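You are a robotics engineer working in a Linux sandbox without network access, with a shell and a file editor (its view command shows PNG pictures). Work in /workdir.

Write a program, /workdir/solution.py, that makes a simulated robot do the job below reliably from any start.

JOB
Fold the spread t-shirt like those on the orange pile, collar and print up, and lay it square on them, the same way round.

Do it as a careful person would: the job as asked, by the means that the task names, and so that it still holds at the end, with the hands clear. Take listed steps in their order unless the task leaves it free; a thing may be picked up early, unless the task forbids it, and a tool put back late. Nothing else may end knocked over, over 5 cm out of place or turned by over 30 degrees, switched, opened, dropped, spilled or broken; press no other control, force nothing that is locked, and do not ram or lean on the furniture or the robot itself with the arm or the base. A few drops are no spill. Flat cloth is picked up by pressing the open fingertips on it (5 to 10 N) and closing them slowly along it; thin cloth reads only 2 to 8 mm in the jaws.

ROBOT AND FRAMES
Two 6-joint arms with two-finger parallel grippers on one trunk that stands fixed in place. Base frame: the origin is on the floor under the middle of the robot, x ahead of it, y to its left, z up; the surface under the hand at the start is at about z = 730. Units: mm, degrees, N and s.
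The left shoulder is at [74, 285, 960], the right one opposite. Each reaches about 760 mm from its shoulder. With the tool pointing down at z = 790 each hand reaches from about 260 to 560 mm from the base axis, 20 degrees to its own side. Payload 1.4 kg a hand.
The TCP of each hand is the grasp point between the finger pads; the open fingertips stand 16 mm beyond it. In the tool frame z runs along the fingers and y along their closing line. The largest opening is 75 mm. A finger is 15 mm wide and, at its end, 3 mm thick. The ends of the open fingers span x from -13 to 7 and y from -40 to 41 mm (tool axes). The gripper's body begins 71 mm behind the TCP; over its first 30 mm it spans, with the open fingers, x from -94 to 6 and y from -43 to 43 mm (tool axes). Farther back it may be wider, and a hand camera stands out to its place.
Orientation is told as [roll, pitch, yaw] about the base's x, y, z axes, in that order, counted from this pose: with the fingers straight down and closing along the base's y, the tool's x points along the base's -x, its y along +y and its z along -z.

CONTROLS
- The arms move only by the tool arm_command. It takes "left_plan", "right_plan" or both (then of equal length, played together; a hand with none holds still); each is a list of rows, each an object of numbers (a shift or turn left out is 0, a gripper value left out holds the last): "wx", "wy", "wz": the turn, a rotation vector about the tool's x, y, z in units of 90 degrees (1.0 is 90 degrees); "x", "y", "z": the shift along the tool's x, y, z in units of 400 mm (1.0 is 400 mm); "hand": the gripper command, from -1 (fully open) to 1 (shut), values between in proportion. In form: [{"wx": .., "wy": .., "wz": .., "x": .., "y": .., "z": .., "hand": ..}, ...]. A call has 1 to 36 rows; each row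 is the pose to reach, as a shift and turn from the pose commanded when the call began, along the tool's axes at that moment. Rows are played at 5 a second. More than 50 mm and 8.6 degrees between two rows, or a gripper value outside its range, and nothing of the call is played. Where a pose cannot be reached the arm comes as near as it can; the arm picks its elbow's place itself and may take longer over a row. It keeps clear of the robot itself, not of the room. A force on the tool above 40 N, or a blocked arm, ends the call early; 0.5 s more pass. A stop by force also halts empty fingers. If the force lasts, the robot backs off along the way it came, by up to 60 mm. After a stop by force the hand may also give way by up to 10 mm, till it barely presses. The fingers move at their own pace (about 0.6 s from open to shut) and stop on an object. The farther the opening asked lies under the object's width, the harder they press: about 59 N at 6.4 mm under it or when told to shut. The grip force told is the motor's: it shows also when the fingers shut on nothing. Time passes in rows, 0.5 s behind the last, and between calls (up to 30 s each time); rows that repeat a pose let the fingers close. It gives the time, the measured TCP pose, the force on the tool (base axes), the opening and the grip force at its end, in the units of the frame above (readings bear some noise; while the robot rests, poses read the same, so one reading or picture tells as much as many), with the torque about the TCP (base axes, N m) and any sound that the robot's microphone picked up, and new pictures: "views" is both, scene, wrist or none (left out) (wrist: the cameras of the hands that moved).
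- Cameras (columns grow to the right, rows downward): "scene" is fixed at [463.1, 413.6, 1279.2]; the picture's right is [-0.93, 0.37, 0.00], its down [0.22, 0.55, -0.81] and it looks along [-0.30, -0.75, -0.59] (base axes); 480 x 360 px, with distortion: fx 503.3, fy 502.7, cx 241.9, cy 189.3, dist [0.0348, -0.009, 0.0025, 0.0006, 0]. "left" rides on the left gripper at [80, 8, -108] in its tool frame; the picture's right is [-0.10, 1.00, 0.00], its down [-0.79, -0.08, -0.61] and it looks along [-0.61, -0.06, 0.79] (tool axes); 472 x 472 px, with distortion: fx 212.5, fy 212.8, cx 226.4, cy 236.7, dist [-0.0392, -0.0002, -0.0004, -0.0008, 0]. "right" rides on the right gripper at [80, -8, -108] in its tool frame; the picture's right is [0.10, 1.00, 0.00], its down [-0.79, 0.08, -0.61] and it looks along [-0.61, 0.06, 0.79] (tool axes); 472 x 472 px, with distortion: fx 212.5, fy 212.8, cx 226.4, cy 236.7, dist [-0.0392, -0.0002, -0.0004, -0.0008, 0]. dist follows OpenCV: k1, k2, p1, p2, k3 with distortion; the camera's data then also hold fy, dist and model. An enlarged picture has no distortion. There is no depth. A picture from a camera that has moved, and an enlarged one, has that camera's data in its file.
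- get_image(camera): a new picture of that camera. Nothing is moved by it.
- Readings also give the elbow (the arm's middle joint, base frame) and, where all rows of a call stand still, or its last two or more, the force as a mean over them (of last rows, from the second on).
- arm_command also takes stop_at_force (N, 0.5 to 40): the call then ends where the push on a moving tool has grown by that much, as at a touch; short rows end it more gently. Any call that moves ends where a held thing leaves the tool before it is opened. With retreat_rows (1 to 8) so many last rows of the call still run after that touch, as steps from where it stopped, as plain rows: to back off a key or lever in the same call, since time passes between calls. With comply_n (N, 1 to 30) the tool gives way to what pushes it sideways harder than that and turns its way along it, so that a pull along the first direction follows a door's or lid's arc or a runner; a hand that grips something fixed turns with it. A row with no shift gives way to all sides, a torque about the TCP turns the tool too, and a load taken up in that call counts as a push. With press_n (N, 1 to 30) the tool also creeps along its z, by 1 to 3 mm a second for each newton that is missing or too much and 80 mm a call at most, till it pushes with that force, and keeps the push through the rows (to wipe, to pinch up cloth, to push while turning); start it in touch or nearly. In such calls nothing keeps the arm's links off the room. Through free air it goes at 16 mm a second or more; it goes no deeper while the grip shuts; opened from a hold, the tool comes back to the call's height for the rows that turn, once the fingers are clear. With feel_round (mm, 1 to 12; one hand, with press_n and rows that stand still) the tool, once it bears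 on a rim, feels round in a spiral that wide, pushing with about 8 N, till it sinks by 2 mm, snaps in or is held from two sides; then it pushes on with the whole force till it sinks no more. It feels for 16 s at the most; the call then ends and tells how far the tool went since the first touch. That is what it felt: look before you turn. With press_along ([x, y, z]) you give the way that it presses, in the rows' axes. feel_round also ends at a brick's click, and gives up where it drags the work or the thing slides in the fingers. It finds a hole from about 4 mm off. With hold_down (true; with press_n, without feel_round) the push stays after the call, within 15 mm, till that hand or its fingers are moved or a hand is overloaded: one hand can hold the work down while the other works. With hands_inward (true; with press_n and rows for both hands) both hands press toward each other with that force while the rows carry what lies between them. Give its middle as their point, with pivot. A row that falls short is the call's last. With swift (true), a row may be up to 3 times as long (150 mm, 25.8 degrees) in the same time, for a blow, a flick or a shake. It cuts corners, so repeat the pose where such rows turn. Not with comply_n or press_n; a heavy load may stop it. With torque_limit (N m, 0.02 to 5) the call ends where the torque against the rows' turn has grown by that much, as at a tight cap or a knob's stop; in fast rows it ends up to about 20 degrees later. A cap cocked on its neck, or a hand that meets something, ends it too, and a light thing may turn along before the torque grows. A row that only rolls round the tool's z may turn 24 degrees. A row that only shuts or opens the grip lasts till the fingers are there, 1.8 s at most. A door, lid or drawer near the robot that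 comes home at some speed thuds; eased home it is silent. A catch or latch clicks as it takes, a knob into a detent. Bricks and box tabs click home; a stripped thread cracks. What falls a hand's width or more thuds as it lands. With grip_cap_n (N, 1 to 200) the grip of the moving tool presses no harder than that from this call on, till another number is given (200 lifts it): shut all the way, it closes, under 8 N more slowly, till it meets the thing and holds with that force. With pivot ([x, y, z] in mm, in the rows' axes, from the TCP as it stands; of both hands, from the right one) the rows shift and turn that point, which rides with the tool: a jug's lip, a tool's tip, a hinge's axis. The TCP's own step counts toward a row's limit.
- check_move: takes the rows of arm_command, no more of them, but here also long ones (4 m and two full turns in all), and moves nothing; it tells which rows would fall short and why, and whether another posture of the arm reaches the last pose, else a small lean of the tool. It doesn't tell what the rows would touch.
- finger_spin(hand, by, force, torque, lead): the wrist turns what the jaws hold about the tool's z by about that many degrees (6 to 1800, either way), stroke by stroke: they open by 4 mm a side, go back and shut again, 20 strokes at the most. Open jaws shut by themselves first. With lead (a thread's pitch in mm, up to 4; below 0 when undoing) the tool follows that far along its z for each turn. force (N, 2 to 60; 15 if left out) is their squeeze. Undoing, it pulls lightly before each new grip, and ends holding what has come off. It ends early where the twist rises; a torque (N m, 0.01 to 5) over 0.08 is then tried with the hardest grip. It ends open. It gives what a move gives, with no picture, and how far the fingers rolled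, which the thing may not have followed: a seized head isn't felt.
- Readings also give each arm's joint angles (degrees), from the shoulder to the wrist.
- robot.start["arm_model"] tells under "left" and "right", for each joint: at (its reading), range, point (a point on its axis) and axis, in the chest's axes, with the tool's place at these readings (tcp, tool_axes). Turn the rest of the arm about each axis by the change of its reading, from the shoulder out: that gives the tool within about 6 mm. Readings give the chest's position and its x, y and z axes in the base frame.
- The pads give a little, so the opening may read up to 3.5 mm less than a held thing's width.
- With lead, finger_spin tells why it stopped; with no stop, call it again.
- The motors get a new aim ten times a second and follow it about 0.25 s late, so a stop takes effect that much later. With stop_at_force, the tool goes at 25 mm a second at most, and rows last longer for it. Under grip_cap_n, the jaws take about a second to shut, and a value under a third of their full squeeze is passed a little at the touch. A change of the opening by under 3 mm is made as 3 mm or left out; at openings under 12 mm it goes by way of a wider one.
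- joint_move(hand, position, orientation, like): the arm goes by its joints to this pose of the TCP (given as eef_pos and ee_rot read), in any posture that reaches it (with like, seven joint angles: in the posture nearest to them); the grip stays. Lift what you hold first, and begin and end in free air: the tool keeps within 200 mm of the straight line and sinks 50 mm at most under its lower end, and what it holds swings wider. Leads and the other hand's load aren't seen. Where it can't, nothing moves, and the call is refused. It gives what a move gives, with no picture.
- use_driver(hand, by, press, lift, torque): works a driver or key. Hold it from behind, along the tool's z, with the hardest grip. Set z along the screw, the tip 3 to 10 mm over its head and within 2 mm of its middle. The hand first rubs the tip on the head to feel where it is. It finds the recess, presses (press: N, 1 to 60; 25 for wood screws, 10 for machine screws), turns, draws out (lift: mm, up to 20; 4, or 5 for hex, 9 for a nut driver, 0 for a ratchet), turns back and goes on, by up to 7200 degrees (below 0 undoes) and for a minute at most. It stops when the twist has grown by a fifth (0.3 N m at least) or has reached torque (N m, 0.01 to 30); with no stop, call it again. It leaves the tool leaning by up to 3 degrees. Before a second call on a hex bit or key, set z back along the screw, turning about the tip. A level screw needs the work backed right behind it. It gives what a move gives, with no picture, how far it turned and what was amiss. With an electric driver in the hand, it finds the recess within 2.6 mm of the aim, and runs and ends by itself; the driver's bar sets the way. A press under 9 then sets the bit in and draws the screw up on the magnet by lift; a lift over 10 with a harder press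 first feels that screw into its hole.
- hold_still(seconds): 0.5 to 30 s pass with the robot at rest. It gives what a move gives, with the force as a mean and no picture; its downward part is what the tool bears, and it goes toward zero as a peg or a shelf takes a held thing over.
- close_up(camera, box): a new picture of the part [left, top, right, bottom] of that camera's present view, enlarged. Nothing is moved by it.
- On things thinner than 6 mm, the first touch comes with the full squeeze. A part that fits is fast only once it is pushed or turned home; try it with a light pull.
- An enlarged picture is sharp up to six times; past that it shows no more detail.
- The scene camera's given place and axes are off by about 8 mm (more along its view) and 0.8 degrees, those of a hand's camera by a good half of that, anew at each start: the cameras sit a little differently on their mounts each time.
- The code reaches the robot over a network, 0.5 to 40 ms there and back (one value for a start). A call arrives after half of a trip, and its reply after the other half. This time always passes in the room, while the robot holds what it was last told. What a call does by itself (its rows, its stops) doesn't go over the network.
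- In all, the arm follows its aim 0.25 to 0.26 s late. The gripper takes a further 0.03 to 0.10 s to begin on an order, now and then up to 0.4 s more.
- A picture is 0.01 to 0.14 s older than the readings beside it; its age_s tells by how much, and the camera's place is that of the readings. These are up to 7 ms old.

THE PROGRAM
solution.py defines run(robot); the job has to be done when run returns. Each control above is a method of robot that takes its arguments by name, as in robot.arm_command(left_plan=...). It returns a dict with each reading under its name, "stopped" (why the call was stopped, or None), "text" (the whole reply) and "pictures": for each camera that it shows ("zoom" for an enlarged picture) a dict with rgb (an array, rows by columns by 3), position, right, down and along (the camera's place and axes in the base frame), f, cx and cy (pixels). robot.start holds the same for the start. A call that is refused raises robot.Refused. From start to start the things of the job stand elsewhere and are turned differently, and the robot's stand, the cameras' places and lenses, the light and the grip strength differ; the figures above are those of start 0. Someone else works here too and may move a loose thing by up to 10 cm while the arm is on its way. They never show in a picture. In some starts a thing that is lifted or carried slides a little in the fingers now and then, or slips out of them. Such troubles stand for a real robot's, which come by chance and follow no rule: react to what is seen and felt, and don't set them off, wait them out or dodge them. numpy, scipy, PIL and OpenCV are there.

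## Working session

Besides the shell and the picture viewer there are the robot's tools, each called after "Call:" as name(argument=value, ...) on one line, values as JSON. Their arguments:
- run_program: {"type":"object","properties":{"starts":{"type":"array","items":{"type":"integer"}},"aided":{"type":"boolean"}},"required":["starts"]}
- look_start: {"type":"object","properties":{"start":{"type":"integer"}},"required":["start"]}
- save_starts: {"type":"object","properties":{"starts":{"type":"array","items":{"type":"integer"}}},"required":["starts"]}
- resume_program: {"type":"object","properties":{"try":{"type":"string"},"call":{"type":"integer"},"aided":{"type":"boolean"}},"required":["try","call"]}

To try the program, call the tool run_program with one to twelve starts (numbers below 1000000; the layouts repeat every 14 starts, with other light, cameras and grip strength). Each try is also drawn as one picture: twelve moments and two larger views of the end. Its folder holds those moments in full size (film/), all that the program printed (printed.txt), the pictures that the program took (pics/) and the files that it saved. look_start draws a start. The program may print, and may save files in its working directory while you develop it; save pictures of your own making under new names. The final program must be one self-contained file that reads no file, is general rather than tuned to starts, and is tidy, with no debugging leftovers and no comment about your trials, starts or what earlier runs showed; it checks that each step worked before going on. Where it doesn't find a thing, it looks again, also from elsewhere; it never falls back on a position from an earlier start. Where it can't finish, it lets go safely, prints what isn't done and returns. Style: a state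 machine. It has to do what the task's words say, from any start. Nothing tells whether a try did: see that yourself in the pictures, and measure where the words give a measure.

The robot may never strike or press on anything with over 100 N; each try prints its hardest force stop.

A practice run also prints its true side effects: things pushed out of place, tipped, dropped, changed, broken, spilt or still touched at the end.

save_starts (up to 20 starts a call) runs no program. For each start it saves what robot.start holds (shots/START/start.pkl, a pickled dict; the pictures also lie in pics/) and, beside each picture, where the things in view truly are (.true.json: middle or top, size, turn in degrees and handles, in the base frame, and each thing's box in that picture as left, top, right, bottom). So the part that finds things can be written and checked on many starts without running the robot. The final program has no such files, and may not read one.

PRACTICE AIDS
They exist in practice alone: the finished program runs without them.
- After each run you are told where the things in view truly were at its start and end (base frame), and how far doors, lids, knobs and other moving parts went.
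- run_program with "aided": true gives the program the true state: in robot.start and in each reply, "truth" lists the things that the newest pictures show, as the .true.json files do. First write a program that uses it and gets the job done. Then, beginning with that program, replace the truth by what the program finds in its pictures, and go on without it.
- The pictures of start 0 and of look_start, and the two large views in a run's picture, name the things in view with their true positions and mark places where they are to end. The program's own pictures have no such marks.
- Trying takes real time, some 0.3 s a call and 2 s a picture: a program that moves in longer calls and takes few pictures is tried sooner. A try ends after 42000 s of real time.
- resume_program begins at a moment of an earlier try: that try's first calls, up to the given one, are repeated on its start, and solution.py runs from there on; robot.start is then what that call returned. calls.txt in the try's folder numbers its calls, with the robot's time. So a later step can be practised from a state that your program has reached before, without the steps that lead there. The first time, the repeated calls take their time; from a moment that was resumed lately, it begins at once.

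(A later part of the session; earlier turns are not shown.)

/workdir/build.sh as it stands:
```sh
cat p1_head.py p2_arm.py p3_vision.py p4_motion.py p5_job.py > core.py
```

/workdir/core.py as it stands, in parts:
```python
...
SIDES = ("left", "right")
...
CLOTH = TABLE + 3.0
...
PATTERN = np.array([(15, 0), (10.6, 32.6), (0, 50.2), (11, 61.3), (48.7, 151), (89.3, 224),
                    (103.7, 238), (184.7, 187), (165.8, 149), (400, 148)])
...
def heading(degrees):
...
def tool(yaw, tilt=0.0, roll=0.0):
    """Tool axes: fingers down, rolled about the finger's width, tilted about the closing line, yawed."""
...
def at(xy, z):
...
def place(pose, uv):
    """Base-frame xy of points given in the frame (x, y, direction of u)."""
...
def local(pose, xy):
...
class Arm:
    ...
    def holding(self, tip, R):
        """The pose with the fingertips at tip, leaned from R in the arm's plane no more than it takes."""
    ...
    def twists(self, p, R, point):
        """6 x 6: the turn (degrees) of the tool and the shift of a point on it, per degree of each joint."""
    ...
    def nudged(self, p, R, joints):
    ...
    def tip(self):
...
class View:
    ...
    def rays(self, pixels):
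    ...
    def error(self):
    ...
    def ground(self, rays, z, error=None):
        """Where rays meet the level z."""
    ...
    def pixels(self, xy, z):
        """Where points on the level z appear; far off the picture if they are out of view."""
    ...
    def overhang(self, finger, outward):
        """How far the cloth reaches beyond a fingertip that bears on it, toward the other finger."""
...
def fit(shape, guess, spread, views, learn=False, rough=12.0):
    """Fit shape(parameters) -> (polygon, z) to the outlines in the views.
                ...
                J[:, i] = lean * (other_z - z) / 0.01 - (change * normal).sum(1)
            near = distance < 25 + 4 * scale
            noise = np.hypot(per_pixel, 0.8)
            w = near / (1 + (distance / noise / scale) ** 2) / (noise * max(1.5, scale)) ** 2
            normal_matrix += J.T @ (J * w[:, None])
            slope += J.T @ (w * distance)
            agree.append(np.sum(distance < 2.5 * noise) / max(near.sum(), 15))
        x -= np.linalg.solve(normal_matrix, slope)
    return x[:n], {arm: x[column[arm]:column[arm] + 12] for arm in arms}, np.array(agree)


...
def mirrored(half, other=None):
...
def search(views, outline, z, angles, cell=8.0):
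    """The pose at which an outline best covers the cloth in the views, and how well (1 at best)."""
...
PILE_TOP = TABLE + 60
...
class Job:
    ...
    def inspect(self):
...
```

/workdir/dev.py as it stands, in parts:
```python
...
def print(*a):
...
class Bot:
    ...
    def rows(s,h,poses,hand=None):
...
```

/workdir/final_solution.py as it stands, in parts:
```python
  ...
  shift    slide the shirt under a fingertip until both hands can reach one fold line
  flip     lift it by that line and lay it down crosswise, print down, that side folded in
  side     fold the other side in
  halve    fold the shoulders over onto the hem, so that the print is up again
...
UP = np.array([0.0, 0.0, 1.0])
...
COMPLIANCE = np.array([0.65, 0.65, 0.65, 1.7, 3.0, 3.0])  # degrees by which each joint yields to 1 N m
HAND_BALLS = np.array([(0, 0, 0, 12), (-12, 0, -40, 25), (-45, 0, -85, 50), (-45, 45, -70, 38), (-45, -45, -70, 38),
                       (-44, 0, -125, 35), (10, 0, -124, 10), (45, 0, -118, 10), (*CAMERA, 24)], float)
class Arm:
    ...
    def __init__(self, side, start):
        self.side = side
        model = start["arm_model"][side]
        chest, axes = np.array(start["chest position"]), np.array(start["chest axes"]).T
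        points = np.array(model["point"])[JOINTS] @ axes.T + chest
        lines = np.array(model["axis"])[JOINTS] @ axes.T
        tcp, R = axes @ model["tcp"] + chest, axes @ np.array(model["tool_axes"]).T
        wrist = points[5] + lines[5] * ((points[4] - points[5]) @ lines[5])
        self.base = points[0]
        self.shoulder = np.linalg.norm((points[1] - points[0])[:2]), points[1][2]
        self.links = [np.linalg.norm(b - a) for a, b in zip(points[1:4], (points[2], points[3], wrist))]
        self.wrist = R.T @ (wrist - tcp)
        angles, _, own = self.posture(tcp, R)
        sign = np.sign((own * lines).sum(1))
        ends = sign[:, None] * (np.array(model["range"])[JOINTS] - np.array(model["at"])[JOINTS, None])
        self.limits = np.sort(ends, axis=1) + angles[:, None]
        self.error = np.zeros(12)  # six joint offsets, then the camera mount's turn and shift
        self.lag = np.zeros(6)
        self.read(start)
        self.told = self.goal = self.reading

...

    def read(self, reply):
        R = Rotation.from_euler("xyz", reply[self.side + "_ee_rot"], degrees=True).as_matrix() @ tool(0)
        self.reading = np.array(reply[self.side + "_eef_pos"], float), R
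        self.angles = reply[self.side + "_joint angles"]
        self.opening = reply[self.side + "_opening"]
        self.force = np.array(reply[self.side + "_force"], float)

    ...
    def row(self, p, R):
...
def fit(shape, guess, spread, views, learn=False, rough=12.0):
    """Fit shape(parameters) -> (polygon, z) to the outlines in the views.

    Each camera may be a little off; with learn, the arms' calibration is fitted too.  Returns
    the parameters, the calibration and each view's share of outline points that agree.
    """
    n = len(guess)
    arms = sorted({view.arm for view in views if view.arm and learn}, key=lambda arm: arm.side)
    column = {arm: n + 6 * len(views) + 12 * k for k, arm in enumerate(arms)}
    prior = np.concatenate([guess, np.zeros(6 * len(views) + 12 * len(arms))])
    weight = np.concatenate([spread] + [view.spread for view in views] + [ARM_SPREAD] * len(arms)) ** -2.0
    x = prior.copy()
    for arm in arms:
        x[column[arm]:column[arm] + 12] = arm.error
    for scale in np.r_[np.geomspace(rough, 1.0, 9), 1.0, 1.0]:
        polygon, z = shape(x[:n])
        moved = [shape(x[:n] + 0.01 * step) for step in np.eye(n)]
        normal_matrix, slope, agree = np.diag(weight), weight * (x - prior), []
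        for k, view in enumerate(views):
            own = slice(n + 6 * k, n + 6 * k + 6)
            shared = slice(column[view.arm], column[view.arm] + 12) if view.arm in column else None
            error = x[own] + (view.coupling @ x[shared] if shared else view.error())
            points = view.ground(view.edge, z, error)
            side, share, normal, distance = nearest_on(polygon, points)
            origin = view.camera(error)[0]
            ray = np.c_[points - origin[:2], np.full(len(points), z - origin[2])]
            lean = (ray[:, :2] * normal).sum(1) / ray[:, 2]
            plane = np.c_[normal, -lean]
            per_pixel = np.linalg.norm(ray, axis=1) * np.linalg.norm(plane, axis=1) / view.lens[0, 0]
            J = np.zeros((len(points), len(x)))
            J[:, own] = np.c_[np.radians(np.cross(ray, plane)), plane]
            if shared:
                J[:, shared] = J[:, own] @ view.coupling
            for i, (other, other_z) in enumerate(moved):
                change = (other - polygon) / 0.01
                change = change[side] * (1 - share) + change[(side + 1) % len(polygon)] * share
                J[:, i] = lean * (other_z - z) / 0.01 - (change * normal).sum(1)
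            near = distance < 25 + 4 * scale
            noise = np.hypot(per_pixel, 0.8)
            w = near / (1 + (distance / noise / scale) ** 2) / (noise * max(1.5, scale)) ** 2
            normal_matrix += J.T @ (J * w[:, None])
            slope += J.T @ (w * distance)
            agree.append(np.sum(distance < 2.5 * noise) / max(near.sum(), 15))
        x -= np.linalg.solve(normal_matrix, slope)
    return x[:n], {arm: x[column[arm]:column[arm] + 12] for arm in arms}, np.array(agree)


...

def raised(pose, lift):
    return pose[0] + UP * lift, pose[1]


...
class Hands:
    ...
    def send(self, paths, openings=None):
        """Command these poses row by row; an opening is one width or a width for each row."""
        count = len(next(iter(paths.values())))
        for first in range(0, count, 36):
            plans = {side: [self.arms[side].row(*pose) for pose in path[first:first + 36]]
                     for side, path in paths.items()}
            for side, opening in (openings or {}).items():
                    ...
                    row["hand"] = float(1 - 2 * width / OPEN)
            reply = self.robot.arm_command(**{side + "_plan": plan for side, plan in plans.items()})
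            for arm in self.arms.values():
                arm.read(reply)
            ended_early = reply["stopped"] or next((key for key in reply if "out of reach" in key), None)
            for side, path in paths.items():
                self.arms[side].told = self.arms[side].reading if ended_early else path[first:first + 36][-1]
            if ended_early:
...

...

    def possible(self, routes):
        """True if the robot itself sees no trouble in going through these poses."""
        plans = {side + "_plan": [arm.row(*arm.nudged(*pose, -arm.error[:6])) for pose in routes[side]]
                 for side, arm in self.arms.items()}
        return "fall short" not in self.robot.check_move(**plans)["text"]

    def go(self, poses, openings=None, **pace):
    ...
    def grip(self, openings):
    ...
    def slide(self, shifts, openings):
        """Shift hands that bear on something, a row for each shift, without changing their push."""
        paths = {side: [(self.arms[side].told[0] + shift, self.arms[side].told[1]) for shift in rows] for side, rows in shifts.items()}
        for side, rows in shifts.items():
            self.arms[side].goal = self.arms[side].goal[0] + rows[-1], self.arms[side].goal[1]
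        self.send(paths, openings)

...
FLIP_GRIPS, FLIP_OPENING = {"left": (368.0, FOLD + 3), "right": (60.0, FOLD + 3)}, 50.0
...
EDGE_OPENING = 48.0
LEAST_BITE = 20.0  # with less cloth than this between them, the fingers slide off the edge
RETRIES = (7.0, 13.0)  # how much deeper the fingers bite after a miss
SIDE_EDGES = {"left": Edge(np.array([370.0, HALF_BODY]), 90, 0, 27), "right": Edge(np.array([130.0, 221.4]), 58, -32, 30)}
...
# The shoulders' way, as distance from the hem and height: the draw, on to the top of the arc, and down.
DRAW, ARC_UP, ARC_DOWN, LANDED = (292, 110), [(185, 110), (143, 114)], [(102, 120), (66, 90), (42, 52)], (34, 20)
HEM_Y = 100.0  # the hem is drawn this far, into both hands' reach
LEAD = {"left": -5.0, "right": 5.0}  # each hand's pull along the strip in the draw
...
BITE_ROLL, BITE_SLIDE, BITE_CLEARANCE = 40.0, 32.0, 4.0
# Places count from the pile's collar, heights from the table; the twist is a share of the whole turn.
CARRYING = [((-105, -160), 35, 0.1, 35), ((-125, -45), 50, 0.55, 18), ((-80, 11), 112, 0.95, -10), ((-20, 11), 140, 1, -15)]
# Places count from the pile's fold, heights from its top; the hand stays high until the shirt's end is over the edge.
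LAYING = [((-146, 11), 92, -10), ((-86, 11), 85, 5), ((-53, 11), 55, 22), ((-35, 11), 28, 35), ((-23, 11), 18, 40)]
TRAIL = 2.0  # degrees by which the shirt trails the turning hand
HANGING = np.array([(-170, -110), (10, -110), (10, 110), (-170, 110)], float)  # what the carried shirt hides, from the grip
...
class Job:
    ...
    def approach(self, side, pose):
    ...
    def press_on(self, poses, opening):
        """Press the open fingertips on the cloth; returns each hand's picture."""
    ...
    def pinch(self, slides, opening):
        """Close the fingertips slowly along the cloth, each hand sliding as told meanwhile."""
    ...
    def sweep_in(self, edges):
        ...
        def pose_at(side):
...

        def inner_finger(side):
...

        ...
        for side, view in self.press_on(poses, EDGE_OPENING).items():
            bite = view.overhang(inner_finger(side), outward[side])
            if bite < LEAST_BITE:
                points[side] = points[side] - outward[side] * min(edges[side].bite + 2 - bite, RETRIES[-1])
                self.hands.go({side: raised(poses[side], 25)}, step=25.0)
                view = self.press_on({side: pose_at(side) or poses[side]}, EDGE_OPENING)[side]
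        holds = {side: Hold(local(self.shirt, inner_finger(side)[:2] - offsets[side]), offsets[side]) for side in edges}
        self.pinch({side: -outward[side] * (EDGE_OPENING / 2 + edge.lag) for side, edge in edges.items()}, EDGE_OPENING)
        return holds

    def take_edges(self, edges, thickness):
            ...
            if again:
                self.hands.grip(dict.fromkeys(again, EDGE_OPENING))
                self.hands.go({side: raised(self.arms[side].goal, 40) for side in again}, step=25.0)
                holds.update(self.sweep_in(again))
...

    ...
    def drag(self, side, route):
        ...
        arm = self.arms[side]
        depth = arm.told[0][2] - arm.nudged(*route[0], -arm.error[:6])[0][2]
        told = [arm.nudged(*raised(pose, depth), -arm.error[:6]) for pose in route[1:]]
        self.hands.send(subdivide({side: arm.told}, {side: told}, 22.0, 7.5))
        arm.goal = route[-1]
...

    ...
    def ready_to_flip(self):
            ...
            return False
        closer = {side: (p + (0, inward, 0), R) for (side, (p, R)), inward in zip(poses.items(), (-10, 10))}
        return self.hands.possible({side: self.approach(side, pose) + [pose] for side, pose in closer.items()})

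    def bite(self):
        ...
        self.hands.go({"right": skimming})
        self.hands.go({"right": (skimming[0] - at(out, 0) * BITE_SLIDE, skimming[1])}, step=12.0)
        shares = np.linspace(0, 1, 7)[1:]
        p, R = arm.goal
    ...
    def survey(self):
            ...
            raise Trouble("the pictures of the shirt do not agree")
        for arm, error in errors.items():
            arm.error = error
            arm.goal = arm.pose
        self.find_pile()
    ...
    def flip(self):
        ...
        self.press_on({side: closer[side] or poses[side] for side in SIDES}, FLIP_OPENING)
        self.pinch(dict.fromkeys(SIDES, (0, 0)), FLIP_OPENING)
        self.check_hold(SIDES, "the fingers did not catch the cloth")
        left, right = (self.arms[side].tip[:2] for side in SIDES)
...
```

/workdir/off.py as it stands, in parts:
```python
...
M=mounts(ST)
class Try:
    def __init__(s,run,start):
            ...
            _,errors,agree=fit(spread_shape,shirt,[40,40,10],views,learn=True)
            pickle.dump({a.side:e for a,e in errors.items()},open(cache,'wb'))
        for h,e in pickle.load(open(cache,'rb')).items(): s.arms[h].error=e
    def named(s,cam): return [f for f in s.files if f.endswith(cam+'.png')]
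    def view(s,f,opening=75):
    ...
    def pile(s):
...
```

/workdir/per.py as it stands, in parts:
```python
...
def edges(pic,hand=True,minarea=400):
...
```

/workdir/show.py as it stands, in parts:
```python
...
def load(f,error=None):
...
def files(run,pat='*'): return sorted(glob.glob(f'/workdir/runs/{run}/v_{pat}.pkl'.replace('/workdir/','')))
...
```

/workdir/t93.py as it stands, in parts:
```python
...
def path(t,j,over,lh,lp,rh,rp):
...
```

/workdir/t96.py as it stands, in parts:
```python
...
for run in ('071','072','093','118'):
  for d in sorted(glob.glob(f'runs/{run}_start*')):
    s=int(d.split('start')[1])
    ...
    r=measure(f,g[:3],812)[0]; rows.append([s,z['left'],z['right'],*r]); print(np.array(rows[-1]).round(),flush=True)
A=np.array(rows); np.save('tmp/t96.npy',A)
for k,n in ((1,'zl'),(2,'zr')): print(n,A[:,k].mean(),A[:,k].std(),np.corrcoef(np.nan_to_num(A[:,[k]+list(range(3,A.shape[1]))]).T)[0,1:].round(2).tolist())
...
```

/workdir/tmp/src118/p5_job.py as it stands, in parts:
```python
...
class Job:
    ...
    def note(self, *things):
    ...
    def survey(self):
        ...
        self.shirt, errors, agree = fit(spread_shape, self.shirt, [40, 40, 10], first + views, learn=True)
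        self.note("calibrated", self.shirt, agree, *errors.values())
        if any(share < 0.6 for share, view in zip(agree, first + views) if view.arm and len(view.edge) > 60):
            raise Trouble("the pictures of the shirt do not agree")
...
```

```bash
cd /workdir; cat mock.py | head -90; cat final.py
```

```text
import pickle,sys,copy,traceback
import core,os
if os.environ.get('VARY'): import solution
from core import *
np.set_printoptions(precision=0,suppress=True,linewidth=200)
L=pickle.load(open('tmp/layouts.pkl','rb'))
class Refused(Exception): pass
class Mock:
    Refused=Refused
    def __init__(s,k):
        s.start=pickle.load(open(f'shots/{k}/start.pkl','rb')); s.arms={h:Arm(h,s.start) for h in SIDES}
        s.pose={h:s.arms[h].reading for h in SIDES}; s.op={h:75. for h in SIDES}; s.t=0; s.pile=np.r_[L[k][1][0]+90,L[k][1][1],180,187,166,785.]
        s.mount={}
        for h in SIDES:
            pic=s.start['pictures'][h]; p,R=s.pose[h]
            s.mount[h]=(R.T@(np.array(pic['position'])-p),R.T@np.array([pic['right'],pic['down'],pic['along']]).T)
        s.job=None; s.truth=L[k][0]; s.state='survey'; s.stats={}; s.calls=0; s.pics=0
    def reply(s,cams=()):
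        r={'stopped':None,'text':'','time_s':s.t,'pictures':{}}
        for h in SIDES:
            p,R=s.pose[h]; r[h+'_eef_pos']=p; r[h+'_ee_rot']=Rotation.from_matrix(R@tool(0).T).as_euler('xyz',degrees=True)
            r[h+'_opening']=max(s.op[h],3.); r[h+'_force']=[0,0,max(0,(738-(p+R@FINGERTIP)[2])*.6)]; r[h+'_grip_force']=10; r[h+'_joint angles']=[0]*7
        for c in cams:
            s.pics+=1
            pic=dict(s.start['pictures'][c]); img=np.full_like(pic['rgb'],150)
            if c in SIDES:
                p,R=s.pose[c]; A=R@s.mount[c][1]; pic.update(position=p+R@s.mount[c][0],right=A[:,0],down=A[:,1],along=A[:,2])
            pic['rgb']=img; v=View(pic)
            u=np.mgrid[:img.shape[0],:img.shape[1]][::-1].reshape(2,-1).T; key=(c,)
            if key not in s.__dict__.setdefault('rays',{}): s.rays[key]=v.rays(u)
            shirt=spread_shape(s.truth) if s.state=='survey' else s.job.shape(s.job.shirt)
            if s.state in('smooth','inspect'): s.pile[5]=820; shirt=folded_shape(s.pile)
            ink=(place(s.pile,[(100,-50),(145,-50),(145,50),(100,50)]),s.pile[5])
            for (poly,z),col in ((shirt,(220,120,50)),(folded_shape(s.pile),(220,120,50)),(ink,(90,70,140))):
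                g=v.ground(s.rays[key],z); M=np.zeros((2400,2400),np.uint8); cv2.fillPoly(M,[np.round((poly+[200,1200]-0.5)*8).astype(np.int32)],1,shift=3)
                gi=np.clip(g+[200,1200],0,2399).astype(int); img.reshape(-1,3)[M[gi[:,1],gi[:,0]]>0]=col
            r['pictures'][c]=pic
        return r
    def get_image(s,camera): return {'pictures':s.reply([camera])['pictures']}
    def check_move(s,**kw): return {'text':'every row is in reach'}
    def joint_move(s,**kw): return s.reply()
    def hold_still(s,seconds): s.t+=seconds; return s.reply()
    def arm_command(s,left_plan=None,right_plan=None,views=None,**kw):
        plans={h:p for h,p in zip(SIDES,(left_plan,right_plan)) if p}; base=dict(s.pose); n=len(next(iter(plans.values()))); assert n<=36 and all(len(p)==n for p in plans.values())
        st=s.stats.setdefault(s.state,dict(gap=999,bad=0,t=0)); st['t']+=n*.2+.5; s.calls+=1
        for i in range(n):
            for h,pl in plans.items():
                r=pl[i]; p,R=base[h]; q=(p+R@np.array([r['x'],r['y'],r['z']])*400,R@turn(np.array([r['wx'],r['wy'],r['wz']])*90))
                assert np.linalg.norm(q[0]-s.pose[h][0])<50 and np.linalg.norm(turn_of(q[1].T@s.pose[h][1]))<8.6
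                s.pose[h]=q; s.op[h]=(1-r['hand'])*37.5 if 'hand' in r else s.op[h]
                a=s.arms[h].posture(*q)[0]; lim=s.arms[h].limits; c=q[0]+HAND_BALLS[:,:3]@q[1].T
                if a[2]<15 or np.any(a<lim[:,0]+1) or np.any(a>lim[:,1]-1) or np.any(np.linalg.norm(c-np.clip(c,*SHELF),axis=1)<HAND_BALLS[:,3]):
                    st['bad']+=1; st['eg']=(h,q[0].round().tolist(),a.round().tolist())
            st['gap']=min(st['gap'],round(gap(s.arms,s.pose)))
            s.__dict__.setdefault('all',[]).append((s.state,s.calls,i,dict(s.pose),dict(s.op)))
            if os.environ.get('GAP')==s.state: print(s.calls,i,round(gap(s.arms,s.pose)),[(s.pose[h][0].round().tolist(),round(np.degrees(np.arccos(-s.pose[h][1][2,2])))) for h in SIDES])
        s.t+=n*.2+.5
        return s.reply({'wrist':list(plans),'both':list(plans)+['scene'],'scene':['scene']}.get(views,()))
core.FRICTION_LAG[:]=0.01
core.Arm.resync=lambda self: setattr(self,'told',self.reading)
for k in map(int,sys.argv[2:] or range(14)):
    if os.environ.get('VARY'): solution.vary(k)
    m=Mock(k); job=m.job=Job(m); state='survey'
    if sys.argv[1]=='v': job.note=lambda *a: print('   ',*a)
    try:
        n=0
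        while state and n<14: m.state=state; state=job.step(state) if hasattr(job,'step') else getattr(job,state)(); n+=1
    except Trouble as e: print('TROUBLE',m.state,e)
    print(k,'t=%.0f calls %d pics %d'%(m.t,m.calls,m.pics),' '.join(f"{n}:{v['gap']}"+(f"!{v['bad']}{v['eg']}" if v['bad'] else '') for n,v in m.stats.items()))
    pickle.dump(m.all,open('tmp/poses.pkl','wb'))
# core.py without the development hooks -> final_solution.py
import re
s=open('core.py').read()
s=re.sub(r'    def note(_look)?\(self, \*\w+\):\n        pass\n\n','',s)
s=re.sub(r'\n *self\.note(_look)?\(.*','',s)
assert 'note' not in s
open('final_solution.py','w').write(s)
```

```bash
cd /workdir && cat > t97.py <<'EOF'
# does a touch update of the calibration explain the fold's place, later touch heights and the right shoulder's bite?
from off import *
import core, inspect
src=inspect.getsource(core.fit).replace("    return x[:n], {arm","    cov = np.linalg.inv(normal_matrix); fit.cov = {arm.side: cov[column[arm]:column[arm] + 12, column[arm]:column[arm] + 12] for arm in arms}\n    return x[:n], {arm")
exec(src,core.__dict__); fit=core.fit
A=np.load('tmp/t96.npy'); out=[]
def reading(f,h):
    pic=json.load(open(f[:-3]+'json')); R=np.array([pic['right'],pic['down'],pic['along']]).T@M[h][1].T; U,_,V=np.linalg.svd(R); R=U@V
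    return np.array(pic['position'])-R@M[h][0],R
for run in ('071','072','093','118'):
  for d in sorted(glob.glob(f'runs/{run}_start*')):
    s=int(d.split('start')[1]); t=Try(run,s)
    cache=d+'/cov_off.pkl'
    if not os.path.exists(cache):
        for a in t.arms.values(): a.error=np.zeros(12)
        views=[t.view(f) for f in t.files[:10]]
        pose=search(views[3:6],mirrored(PATTERN),CLOTH,range(-180,180,6))[0]
        shirt=fit(spread_shape,pose,[40,40,10],views[3:6],rough=20.0)[0]
        _,errors,agree=fit(spread_shape,shirt,[40,40,10],views,learn=True)
        pickle.dump(({a.side:e for a,e in errors.items()},fit.cov),open(cache,'wb'))
    errors,cov=pickle.load(open(cache,'rb'))
    rec=dict(s=s,run=run,errors=errors,cov=cov,touch={})
    for h in SIDES:
        a=t.arms[h]; a.error=errors[h]; rec['touch'][h]=[]
        for f in t.named(h)[3:]:
            a.reading=reading(f,h)
            if a.tip[2]<752: rec['touch'][h].append((f,a.reading,a.tip))
    out.append(rec)
pickle.dump(out,open('tmp/t97.pkl','wb'))
for r in out:
    a=t.arms['right']; f,rd,tip=r['touch']['right'][0]; H=np.r_[a.twists(*rd,tip)[5],np.zeros(6)]; P=r['cov']['right']
    print(r['s'],[[int(x[2][2]) for x in r['touch'][h]] for h in SIDES],'sd %.1f'%np.sqrt(H@P@H),(P@H/(H@P@H)*5).round(1))
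EOF
time python t97.py
```

```text
172 [[734, 730, 736], [731, 731, 735]] sd 3.8 [-0.  -0.5 -0.3  0.7 -0.   0.   0.   0.1 -0.  -0.6 -0.1  3.8]
173 [[735, 731, 737], [734, 732, 733]] sd 4.1 [-0.  -0.4 -0.4  0.7 -0.   0.1  0.   0.1 -0.  -0.4  0.3  3.7]
174 [[733, 731, 734], [731, 731, 733]] sd 3.6 [-0.  -0.5 -0.4  0.8 -0.   0.1  0.   0.1 -0.  -0.4  0.2  4.4]
175 [[736, 731, 739], [737, 733, 734]] sd 4.3 [-0.  -0.5 -0.2  0.6 -0.   0.1  0.   0.1 -0.  -0.4  0.   3.5]
176 [[741, 733, 742], [728, 728, 728]] sd 3.4 [-0.  -0.5 -0.4  0.8 -0.  -0.   0.   0.1 -0.  -0.6  0.   4.7]
177 [[728, 728, 732], [743, 741, 744]] sd 4.1 [-0.  -0.5 -0.2  0.6 -0.1  0.   0.1  0.1  0.  -0.5 -0.   3.6]
178 [[718, 722, 722, 720], [728, 728, 730]] sd 3.8 [-0.  -0.5 -0.3  0.7 -0.1  0.   0.1  0.1  0.  -0.5 -0.1  4.1]
179 [[729, 730, 730], [745, 742, 743]] sd 4.0 [ 0.  -0.4 -0.3  0.7  0.   0.1  0.   0.1 -0.  -0.3  0.3  3.9]
180 [[732, 729, 734], [736, 733, 733]] sd 4.2 [-0.  -0.5 -0.2  0.6 -0.  -0.   0.   0.1 -0.  -0.5  0.1  3.5]
181 [[733, 731, 736], [729, 729, 728, 728]] sd 4.0 [-0.  -0.5 -0.2  0.7 -0.  -0.   0.   0.1  0.  -0.5 -0.1  3.7]
182 [[730, 727, 734], [737, 735, 735]] sd 4.1 [-0.  -0.5 -0.3  0.6 -0.  -0.   0.   0.1  0.  -0.5 -0.2  3.7]
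183 [[736, 732, 737], [737, 733, 736]] sd 4.1 [-0.  -0.4 -0.4  0.6  0.   0.   0.   0.1 -0.  -0.4  0.2  3.8]
184 [[733, 730, 734], [731, 729, 727]] sd 4.2 [-0.  -0.5 -0.2  0.6 -0.   0.   0.   0.1 -0.  -0.5  0.2  3.5]
185 [[737, 733, 738], [721, 722, 720, 721]] sd 3.9 [-0.1 -0.4 -0.4  0.7 -0.   0.   0.   0.1 -0.  -0.4  0.3  4. ]
186 [[732, 729, 728, 733, 734], [728, 726, 730, 731, 729, 731, 729, 730, 729, 729, 729, 729, 729, 729]] sd 3.9 [-0.  -0.5 -0.2  0.7 -0.   0.   0.   0.1  0.  -0.6 -0.2  3.8]
187 [[732, 729, 734], [733, 730, 731]] sd 4.0 [-0.  -0.4 -0.4  0.7 -0.   0.   0.   0.1 -0.  -0.4  0.3  3.8]
188 [[731, 729, 730], [724, 724, 723]] sd 3.5 [-0.  -0.4 -0.4  0.8 -0.   0.   0.   0.1 -0.  -0.4  0.2  4.5]
189 [[731, 728, 733], [736, 733, 734]] sd 4.3 [-0.  -0.4 -0.3  0.6 -0.   0.   0.   0.1 -0.  -0.5  0.1  3.5]
190 [[732, 728, 735, 734], [723, 723, 722, 721]] sd 3.5 [-0.  -0.6 -0.3  0.8 -0.   0.1  0.   0.1  0.  -0.5 -0.1  4.5]
191 [[727, 728, 730], [730, 730, 731]] sd 4.2 [-0.  -0.5 -0.2  0.6 -0.1  0.   0.1  0.1  0.  -0.5 -0.1  3.6]
192 [[728, 728, 732], [734, 734, 738]] sd 3.8 [-0.  -0.5 -0.4  0.7 -0.1  0.   0.   0.1  0.  -0.6 -0.1  4.1]
193 [[730, 730, 731], [740, 738, 739]] sd 4.1 [-0.  -0.4 -0.3  0.7 -0.   0.1  0.   0.  -0.  -0.3  0.2  3.9]
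194 [[727, 727, 730], [740, 736, 738]] sd 4.3 [ 0.  -0.5 -0.2  0.5 -0.   0.   0.   0.1  0.  -0.5 -0.1  3.5]
195 [[729, 728, 730], [735, 735, 735]] sd 4.1 [-0.  -0.5 -0.2  0.6 -0.   0.   0.   0.1  0.  -0.6 -0.2  3.5]
196 [[734, 729, 738], [733, 733, 733]] sd 4.1 [-0.  -0.5 -0.3  0.7 -0.   0.   0.   0.1  0.  -0.5 -0.2  3.6]
197 [[731, 729, 732], [738, 734, 735]] sd 4.1 [-0.  -0.4 -0.3  0.6  0.   0.   0.   0.1 -0.  -0.4  0.1  3.8]
198 [[733, 730, 735], [739, 735, 736]] sd 4.3 [ 0.  -0.5 -0.2  0.6  0.   0.1  0.   0.1  0.  -0.4  0.1  3.5]
199 [[740, 733, 740], [731, 729, 732]] sd 4.1 [-0.  -0.4 -0.4  0.7 -0.   0.   0.   0.1 -0.  -0.4  0.2  3.8]
200 [[732, 729, 735], [731, 730, 733]] sd 4.0 [-0.  -0.5 -0.2  0.7 -0.1  0.1  0.1  0.1  0.  -0.6 -0.2  3.7]
201 [[735, 731, 737], [731, 730, 729]] sd 4.0 [-0.  -0.4 -0.4  0.7 -0.   0.   0.   0.1 -0.  -0.4  0.4  3.8]
202 [[736, 732, 737], [725, 725, 726]] sd 3.6 [-0.  -0.5 -0.4  0.8 -0.   0.1  0.   0.1 -0.  -0.3  0.2  4.4]
203 [[734, 730, 736], [741, 736, 739]] sd 4.3 [ 0.  -0.5 -0.2  0.6 -0.   0.1  0.1  0.1 -0.  -0.4  0.   3.5]
204 [[736, 731, 738], [731, 731, 732]] sd 3.6 [-0.  -0.5 -0.3  0.8 -0.   0.   0.   0.1  0.  -0.5 -0.1  4.4]
205 [[729, 729, 733], [739, 737, 740]] sd 4.2 [-0.1 -0.5 -0.2  0.6 -0.  -0.   0.   0.1 -0.  -0.5  0.   3.6]
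206 [[724, 726, 727], [737, 736, 741]] sd 3.8 [-0.  -0.5 -0.3  0.7 -0.1  0.   0.   0.1  0.  -0.4 -0.1  4. ]
207 [[724, 727, 726], [743, 740, 741]] sd 4.0 [-0.  -0.4 -0.4  0.7 -0.   0.   0.   0.1 -0.  -0.3  0.2  4. ]
208 [[734, 730, 737], [737, 733, 735]] sd 4.3 [-0.  -0.5 -0.2  0.6 -0.   0.   0.   0.1  0.  -0.5 -0.1  3.5]
209 [[729, 728, 733], [732, 732, 734]] sd 3.9 [-0.  -0.6 -0.2  0.7 -0.  -0.   0.   0.1  0.  -0.6 -0.1  3.8]
210 [[736, 730, 741], [741, 740, 741]] sd 4.1 [-0.  -0.5 -0.3  0.7 -0.   0.   0.1  0.1  0.  -0.5 -0.2  3.7]
211 [[728, 727, 729], [731, 731, 732]] sd 3.5 [-0.  -0.5 -0.4  0.8 -0.   0.   0.   0.1 -0.  -0.5  0.1  4.5]
212 [[734, 731, 736, 736, 736], [741, 737, 738, 737, 738, 737, 737, 737]] sd 4.3 [ 0.  -0.5 -0.3  0.6 -0.   0.1  0.   0.1  0.  -0.5  0.1  3.5]
213 [[738, 732, 737, 737, 737, 736, 737], [724, 724, 723, 725, 723, 724, 720, 721, 719, 722, 719, 721, 720, 719]] sd 4.1 [-0.  -0.4 -0.4  0.7 -0.   0.   0.   0.1 -0.  -0.4  0.2  3.8]
214 [[740, 733, 743], [728, 728, 731]] sd 3.9 [-0.  -0.5 -0.2  0.7 -0.   0.   0.1  0.1  0.  -0.6 -0.2  3.9]
215 [[737, 733, 739], [733, 731, 731]] sd 4.1 [-0.  -0.4 -0.3  0.7 -0.   0.1  0.   0.1 -0.  -0.4  0.2  3.8]
216 [[729, 728, 730], [731, 730, 733]] sd 3.6 [-0.1 -0.4 -0.4  0.8 -0.   0.   0.   0.1 -0.  -0.4  0.4  4.3]
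217 [[729, 727, 732], [740, 736, 738]] sd 4.4 [ 0.  -0.5 -0.2  0.5 -0.   0.1  0.   0.1  0.  -0.4 -0.   3.5]
218 [[730, 727, 733, 732], [737, 735, 737]] sd 4.1 [-0.  -0.5 -0.3  0.6 -0.   0.   0.   0.1 -0.  -0.5  0.2  3.7]
219 [[725, 727, 729], [735, 733, 736]] sd 4.2 [-0.  -0.5 -0.2  0.6 -0.  -0.   0.   0.1  0.  -0.5 -0.   3.6]
real	0m19.153s
user	0m24.266s
sys	0m0.420s
```

```bash
cd /workdir && cat > t98.py <<'EOF'
from off import *
out=pickle.load(open('tmp/t97.pkl','rb')); A=np.load('tmp/t96.npy'); rows=[]
FL={'left':732.5,'right':733.5}
for r in out:
    t=Try(r['run'],r['s']); new={}
    for h in SIDES:
        a=t.arms[h]; a.error=r['errors'][h]; f,rd,tip=r['touch'][h][0]; H=np.r_[a.twists(*rd,tip)[5],np.zeros(6)]; P=r['cov'][h]
        new[h]=a.error+P@H/(H@P@H+1.5**2)*(733-tip[2])
    def both(fn):
        res=[]
        for e in (r['errors'],new):
            for h in SIDES: t.arms[h].error=e[h]
            res.append(fn())
        return res
    def tipz(h,k):
        a=t.arms[h]; a.reading=r['touch'][h][k][1]; return a.tip[2]
    z=np.array(both(lambda:[tipz(h,k) for h in SIDES for k in (1,2)]))
    # right shoulder: first press against the shirt's edge as the hover picture shows it
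    fs=t.named('right'); fp=r['touch']['right'][2][0]; fh=fs[fs.index(fp)-1]; out_=heading(90+220)
    def aim():
        v=t.view(fp,48); tip=v.tip; hv=t.view(fh); 
        return tip,hv,v
    (tip0,_,v0),(tip1,_,_)=both(aim)
    for h in SIDES: t.arms[h].error=r['errors'][h]
    v0=t.view(fp,48); over=v0.overhang(tip0-at(out_,0)*24,out_)
    hv=t.view(fh); px=hv.pixels(place(np.r_[tip0[:2],90],[(150,0)])[None],CLOTH)[0]; ray=hv.rays(px); g0=hv.ground(ray,CLOTH)[0]
    for h in SIDES: t.arms[h].error=new[h]
    g1=hv.ground(ray,CLOTH)[0]
    pred=((tip1-tip0)[:2]-(g1-g0))@out_   # how much farther out the finger truly was
    # laying: tip against the pile
    fold=np.nan; pl=np.zeros(2)
    if r['s']!=213:
        fold=A[A[:,0]==r['s']][0,-3:].mean()
        a=t.arms['right']
        for h in SIDES: t.arms[h].error=r['errors'][h]
        p0=t.pile(); pose=a.holding(at(place(p0,(p0[3]-23,11)),PILE_TOP+18),tool(p0[2]+88,0,35)); a.reading=a.nudged(*pose,-a.error[:6]); q0=local(p0,a.tip[:2])
        for h in SIDES: t.arms[h].error=new[h]
        rd=a.reading; p1=t.pile(); a.reading=rd; pl=local(p1,a.tip[:2])-q0
    rows.append([r['s'],r['touch']['right'][0][2][2],over,pred,fold,*pl,*z[0],*z[1]])
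X=np.array(rows); np.set_printoptions(precision=1); print(X[np.argsort(X[:,1])][:,:7]); print('z before',X[:,7:11].mean(0),X[:,7:11].std(0),'after',X[:,11:].mean(0),X[:,11:].std(0))
ok=~np.isnan(X[:,4]); print('overhang vs zr',np.corrcoef(X[:,1],X[:,2])[0,1],np.polyfit(X[:,1],X[:,2],1),'vs pred',np.polyfit(X[:,3],X[:,2],1)); print('fold',np.polyfit(X[ok,5],X[ok,4],1),np.corrcoef(X[ok,5],X[ok,4])[0,1])
EOF
time python t98.py
```

```text
[[185.  721.5  15.    3.3 197.   -3.8   1.5]
 [190.  723.4  17.    2.4 190.3  -3.4   1.8]
 [188.  724.1  22.    2.9 201.   -3.6   1.7]
 [213.  724.3   7.    2.5   nan   0.    0. ]
 [202.  725.8  25.    2.2 194.3  -2.6   1.3]
 [186.  728.3  11.    1.2 189.   -0.9   0.9]
 [176.  728.7  20.    1.  187.   -1.    1.1]
 [178.  728.8  26.    0.9 185.3  -1.4   0.9]
 [214.  728.9  22.    1.2 188.   -0.6   0.8]
 [181.  729.   19.    1.  197.3  -1.1   0.8]
 [191.  731.   26.    0.4 195.7  -0.5   0.5]
 [211.  731.   26.    0.5 185.7  -0.7   0.3]
 [216.  731.2  23.    0.6 191.7  -0.6   0.3]
 [184.  731.6  23.    0.3 186.7  -0.4   0. ]
 [172.  731.6  23.    0.5 189.3  -0.2   0.3]
 [204.  731.6  22.    0.3 185.   -0.4   0.3]
 [199.  731.6  27.    0.4 190.7  -0.4   0.2]
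 [201.  731.7  25.    0.5 194.7  -0.4   0.3]
 [174.  731.8  25.    0.4 195.7  -0.4   0.2]
 [200.  731.8  20.    0.3 188.7   0.2   0.4]
 [209.  732.4  29.    0.2 185.   -0.1   0.1]
 [187.  733.1  25.   -0.  190.3   0.   -0. ]
 [215.  733.7  24.   -0.2 194.7   0.2  -0.1]
 [196.  734.   23.   -0.2 183.    0.2  -0.2]
 [173.  734.9  24.   -0.5 189.    0.6  -0.4]
 [192.  735.   24.   -0.5 184.3   0.5  -0.6]
 [219.  735.1  27.   -0.5 185.3   0.4  -0.4]
 [195.  735.5  25.   -0.6 191.3   0.6  -0.5]
 [180.  736.3  21.   -0.8 191.    0.7  -0.4]
 [189.  736.7  23.   -0.8 183.7   2.6  -0.5]
 [208.  737.   24.   -1.2 183.3   0.9  -0.4]
 [182.  737.1  24.   -0.9 181.7   1.2  -0.8]
 [206.  737.2  25.   -1.3 183.    1.   -1.1]
 [175.  737.4  24.   -0.9 182.7   1.3  -0.6]
 [183.  737.6  23.   -1.3 188.    1.2  -0.8]
 [218.  737.9  25.   -1.8 183.    1.   -0.9]
 [197.  738.4  24.   -1.1 185.3   1.6  -0.9]
 [198.  739.4  25.   -1.3 184.3   2.7  -0.1]
 [205.  739.4  23.   -1.7 181.3   1.9  -1.4]
 [194.  740.8  25.   -1.8 183.    1.9  -1. ]
 [193.  740.8  24.   -1.6 182.7   3.1  -1.5]
 [217.  740.9  23.   -1.7 180.    2.4  -1.1]
 [210.  741.7  26.   -2.6 185.    2.6  -1.8]
 [212.  741.8  20.   -2.6 183.7   2.2  -0.4]
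 [203.  741.9  24.   -1.8 179.3   3.4  -1.3]
 [177.  743.2  23.   -2.6 181.3   2.   -2.1]
 [207.  743.5  22.   -2.  182.3   3.   -2.2]
 [179.  745.4  24.   -2.4 180.7   4.1  -2.6]]
z before [730.  734.5 732.7 733.9] [2.2 4.3 4.5 5.3] after [730.3 735.  731.8 732.8] [0.9 1.6 0.9 1.9]
overhang vs zr 0.42895551191025477 [   0.3 -190.8] vs pred [-1.2 22.6]
fold [ -2.2 188.3] -0.7537587252926944
real	0m16.846s
user	0m15.791s
sys	0m0.444s
```

```bash
cd /workdir && python - <<'EOF'
def sub(f,pairs):
    s=open(f).read()
    for a,b in pairs:
        assert s.count(a)==1,(f,a,s.count(a))
        s=s.replace(a,b)
    open(f,'w').write(s)
sub('p2_arm.py',[
("HAND_BALLS = np.array(","TOUCH_NOISE = 1.5\nHAND_BALLS = np.array("),
("""        self.error = np.zeros(12)  # six joint offsets, then the camera mount's turn and shift
""","""        self.error = np.zeros(12)  # six joint offsets, then the camera mount's turn and shift
        self.doubt = np.zeros((12, 12))  # the covariance of that error
"""),
("""    def read(self, reply):
""","""    def as_read(self, p, R):
        \"\"\"What the arm reads when its tool is truly in this pose.\"\"\"
        return self.nudged(p, R, -self.error[:6])

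    def touches(self, z):
        \"\"\"Refine the calibration while the fingertips bear on this level: pictures leave their height in doubt.\"\"\"
        slope = np.r_[self.twists(*self.reading, self.tip)[5], np.zeros(6)]
        gain = self.doubt @ slope / (slope @ self.doubt @ slope + TOUCH_NOISE ** 2)
        self.error = self.error + gain * np.clip(z - self.tip[2], -14, 14)

    def read(self, reply):
"""),
])
sub('p3_vision.py',[
("""    Each camera may be a little off; with learn, the arms' calibration is fitted too.  Returns
    the parameters, the calibration and each view's share of outline points that agree.
""","""    Each camera may be a little off; with learn, the arms' calibration is fitted too.  Returns the
    parameters, each arm's error with its covariance, and each view's share of outline points that agree.
"""),
("    column = {arm: n + 6 * len(views) + 12 * k for k, arm in enumerate(arms)}\n",
 "    columns = {arm: n + 6 * len(views) + 12 * k + np.arange(12) for k, arm in enumerate(arms)}\n"),
("        x[column[arm]:column[arm] + 12] = arm.error\n","        x[columns[arm]] = arm.error\n"),
("""            own = slice(n + 6 * k, n + 6 * k + 6)
            shared = slice(column[view.arm], column[view.arm] + 12) if view.arm in column else None
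            error = x[own] + (view.coupling @ x[shared] if shared else view.error())
""","""            own, shared = slice(n + 6 * k, n + 6 * k + 6), view.arm in columns
            error = x[own] + (view.coupling @ x[columns[view.arm]] if shared else view.error())
"""),
("                J[:, shared] = J[:, own] @ view.coupling\n","                J[:, columns[view.arm]] = J[:, own] @ view.coupling\n"),
("    return x[:n], {arm: x[column[arm]:column[arm] + 12] for arm in arms}, np.array(agree)\n",
 "    covariance = np.linalg.inv(normal_matrix)\n    return x[:n], {arm: (x[own], covariance[np.ix_(own, own)]) for arm, own in columns.items()}, np.array(agree)\n"),
])
sub('p4_motion.py',[
('''    def possible(self, routes):
        """True if the robot itself sees no trouble in going through these poses."""
        plans = {side + "_plan": [arm.row(*arm.nudged(*pose, -arm.error[:6])) for pose in routes[side]]
                 for side, arm in self.arms.items()}
''','''    def possible(self, paths):
        """True if the robot itself sees no trouble in being commanded through these poses."""
        plans = {side + "_plan": [self.arms[side].row(*pose) for pose in path] for side, path in paths.items()}
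'''),
('''        """Shift hands that bear on something, a row for each shift, without changing their push."""
        paths = {side: [(self.arms[side].told[0] + shift, self.arms[side].told[1]) for shift in rows] for side, rows in shifts.items()}
        for side, rows in shifts.items():
            self.arms[side].goal = self.arms[side].goal[0] + rows[-1], self.arms[side].goal[1]
''','''        """Shift hands that bear on something, a row for each shift, without changing their push; less far if they lack room."""
        for share in (1.0, 0.75, 0.5, 0.25):
            paths = {side: [shifted(self.arms[side].told, shift * share) for shift in rows] for side, rows in shifts.items()}
            if self.possible({side: [shifted(path[-1], shifts[side][-1] * 0.1)] for side, path in paths.items()}):
                break
        for side, rows in shifts.items():
            self.arms[side].goal = shifted(self.arms[side].goal, rows[-1] * share)
'''),
('''def raised(pose, lift):
    return pose[0] + UP * lift, pose[1]
''','''def shifted(pose, shift):
    return pose[0] + shift, pose[1]


def raised(pose, lift):
    return shifted(pose, UP * lift)
'''),
])
sub('p5_job.py',[
("(34, 20)\nHEM_Y","(31, 20)\nHEM_Y"),
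("((-80, 11), 112, 0.95, -10), ((-20, 11), 140, 1, -15)]","((-80, 12), 112, 0.95, -10), ((-20, 12), 140, 1, -15)]"),
("LAYING = [((-146, 11), 92, -10), ((-86, 11), 85, 5), ((-53, 11), 55, 22), ((-35, 11), 28, 35), ((-23, 11), 18, 40)]",
 "LAYING = [((-146, 12), 92, -10), ((-86, 12), 85, 5), ((-53, 12), 55, 22), ((-35, 12), 28, 35), ((-24, 12), 18, 40)]"),
("TRAIL = 2.0","TRAIL = 3.0"),
("""            bite = view.overhang(inner_finger(side), outward[side])
            self.note("overhang", side, bite)
            if bite < LEAST_BITE:
                points[side] = points[side] - outward[side] * min(edges[side].bite + 2 - bite, RETRIES[-1])
                self.hands.go({side: raised(poses[side], 25)}, step=25.0)
                view = self.press_on({side: pose_at(side) or poses[side]}, EDGE_OPENING)[side]
                self.note("overhang again", side, view.overhang(inner_finger(side), outward[side]))
""","""            for most in CORRECTIONS:
                bite = view.overhang(inner_finger(side), outward[side])
                self.note("overhang", side, bite)
                if bite >= LEAST_BITE:
                    break
                points[side] = points[side] - outward[side] * min(edges[side].bite + 2 - bite, most)
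                self.hands.go({side: raised(self.arms[side].goal, 25)}, step=25.0)
                view = self.press_on({side: pose_at(side) or poses[side]}, EDGE_OPENING)[side]
"""),
("RETRIES = (7.0, 13.0)","CORRECTIONS = (15.0, 9.0)  # how far they are moved in at most, each time they see less\nRETRIES = (7.0, 13.0)"),
("""                self.hands.grip(dict.fromkeys(again, EDGE_OPENING))
""","""                self.hands.go({side: self.arms[side].pose for side in again}, dict.fromkeys(again, EDGE_OPENING), rest=2)
"""),
("""        depth = arm.told[0][2] - arm.nudged(*route[0], -arm.error[:6])[0][2]
        told = [arm.nudged(*raised(pose, depth), -arm.error[:6]) for pose in route[1:]]
""","""        depth = arm.told[0][2] - arm.as_read(*route[0])[0][2]
        told = [arm.as_read(*raised(pose, depth)) for pose in route[1:]]
"""),
("""        closer = {side: (p + (0, inward, 0), R) for (side, (p, R)), inward in zip(poses.items(), (-10, 10))}
        return self.hands.possible({side: self.approach(side, pose) + [pose] for side, pose in closer.items()})
""","""        closer = {side: shifted(poses[side], (0, inward, 0)) for side, inward in zip(SIDES, (-10, 10))}
        return self.hands.possible({side: [self.arms[side].as_read(*step) for step in self.approach(side, pose) + [pose]]
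                                    for side, pose in closer.items()})
"""),
("""        self.note("calibrated", self.shirt, agree, *errors.values())
""","""        self.note("calibrated", self.shirt, agree, *[e for e, _ in errors.values()])
"""),
("""        for arm, error in errors.items():
            arm.error = error
""","""        for arm, calibration in errors.items():
            arm.error, arm.doubt = calibration
"""),
("""        self.pinch(dict.fromkeys(SIDES, (0, 0)), FLIP_OPENING)
""","""        for arm in self.arms.values():
            self.note("touch", arm.side, arm.tip[2])
            arm.touches(CLOTH)
        self.pinch(dict.fromkeys(SIDES, (0, 0)), FLIP_OPENING)
"""),
("        self.hands.go({\"right\": (skimming[0] - at(out, 0) * BITE_SLIDE, skimming[1])}, step=12.0)\n",
 "        self.hands.go({\"right\": shifted(skimming, -at(out, 0) * BITE_SLIDE)}, step=12.0)\n"),
])
sub('p1_head.py',[("  flip     lift it by that line and lay it down crosswise, print down, that side folded in\n",
"  flip     lift it by that line and lay it down crosswise, print down, that side folded in;\n           the touch on the cloth completes the calibration\n")])
sub('off.py',[("pickle.dump({a.side:e for a,e in errors.items()},open(cache,'wb'))","pickle.dump({a.side:e for a,(e,_) in errors.items()},open(cache,'wb'))")])
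EOF
sh build.sh && python final.py && time python mock.py q 0 3 5 9 12; diff tmp/sol_118.py final_solution.py | grep -c '^[<>]'; nproc; uptime
```

```text
Done: the shirt lies on the pile, its size off by 3 mm and its edges by up to 2 mm
0 t=207 calls 137 pics 44 survey:46 shift:160 flip:75 side:53 halve:28 carry:284 lay:536 smooth:535 inspect:533
Done: the shirt lies on the pile, its size off by 3 mm and its edges by up to 2 mm
3 t=227 calls 157 pics 47 survey:73 shift:173 flip:76 side:56 halve:32 carry:249 lay:493 smooth:497 inspect:526
Done: the shirt lies on the pile, its size off by 3 mm and its edges by up to 2 mm
5 t=224 calls 154 pics 47 survey:74 shift:172 flip:80 side:55 halve:33 carry:249 lay:470 smooth:484 inspect:528
Done: the shirt lies on the pile, its size off by 3 mm and its edges by up to 1 mm
9 t=230 calls 158 pics 47 survey:46 shift:164 flip:86 side:57 halve:26 carry:220 lay:513 smooth:517 inspect:533
Done: the shirt lies on the pile, its size off by 2 mm and its edges by up to 2 mm
12 t=230 calls 158 pics 47 survey:43 shift:163 flip:69 side:55 halve:29 carry:230 lay:509 smooth:517 inspect:532
93
2
 21:58:41 up 1 day,  6:51,  0 users,  load average: 1.24, 0.41, 0.15
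real	0m24.540s
user	0m40.088s
sys	0m1.448s
```

```bash
cd /workdir && cp final_solution.py solution.py && cp solution.py tmp/sol_120.py && mkdir -p tmp/src120 && cp p?_*.py tmp/src120/ && python -m pyflakes solution.py 2>&1 | head
```

```text
python3.13: No module named pyflakes
```

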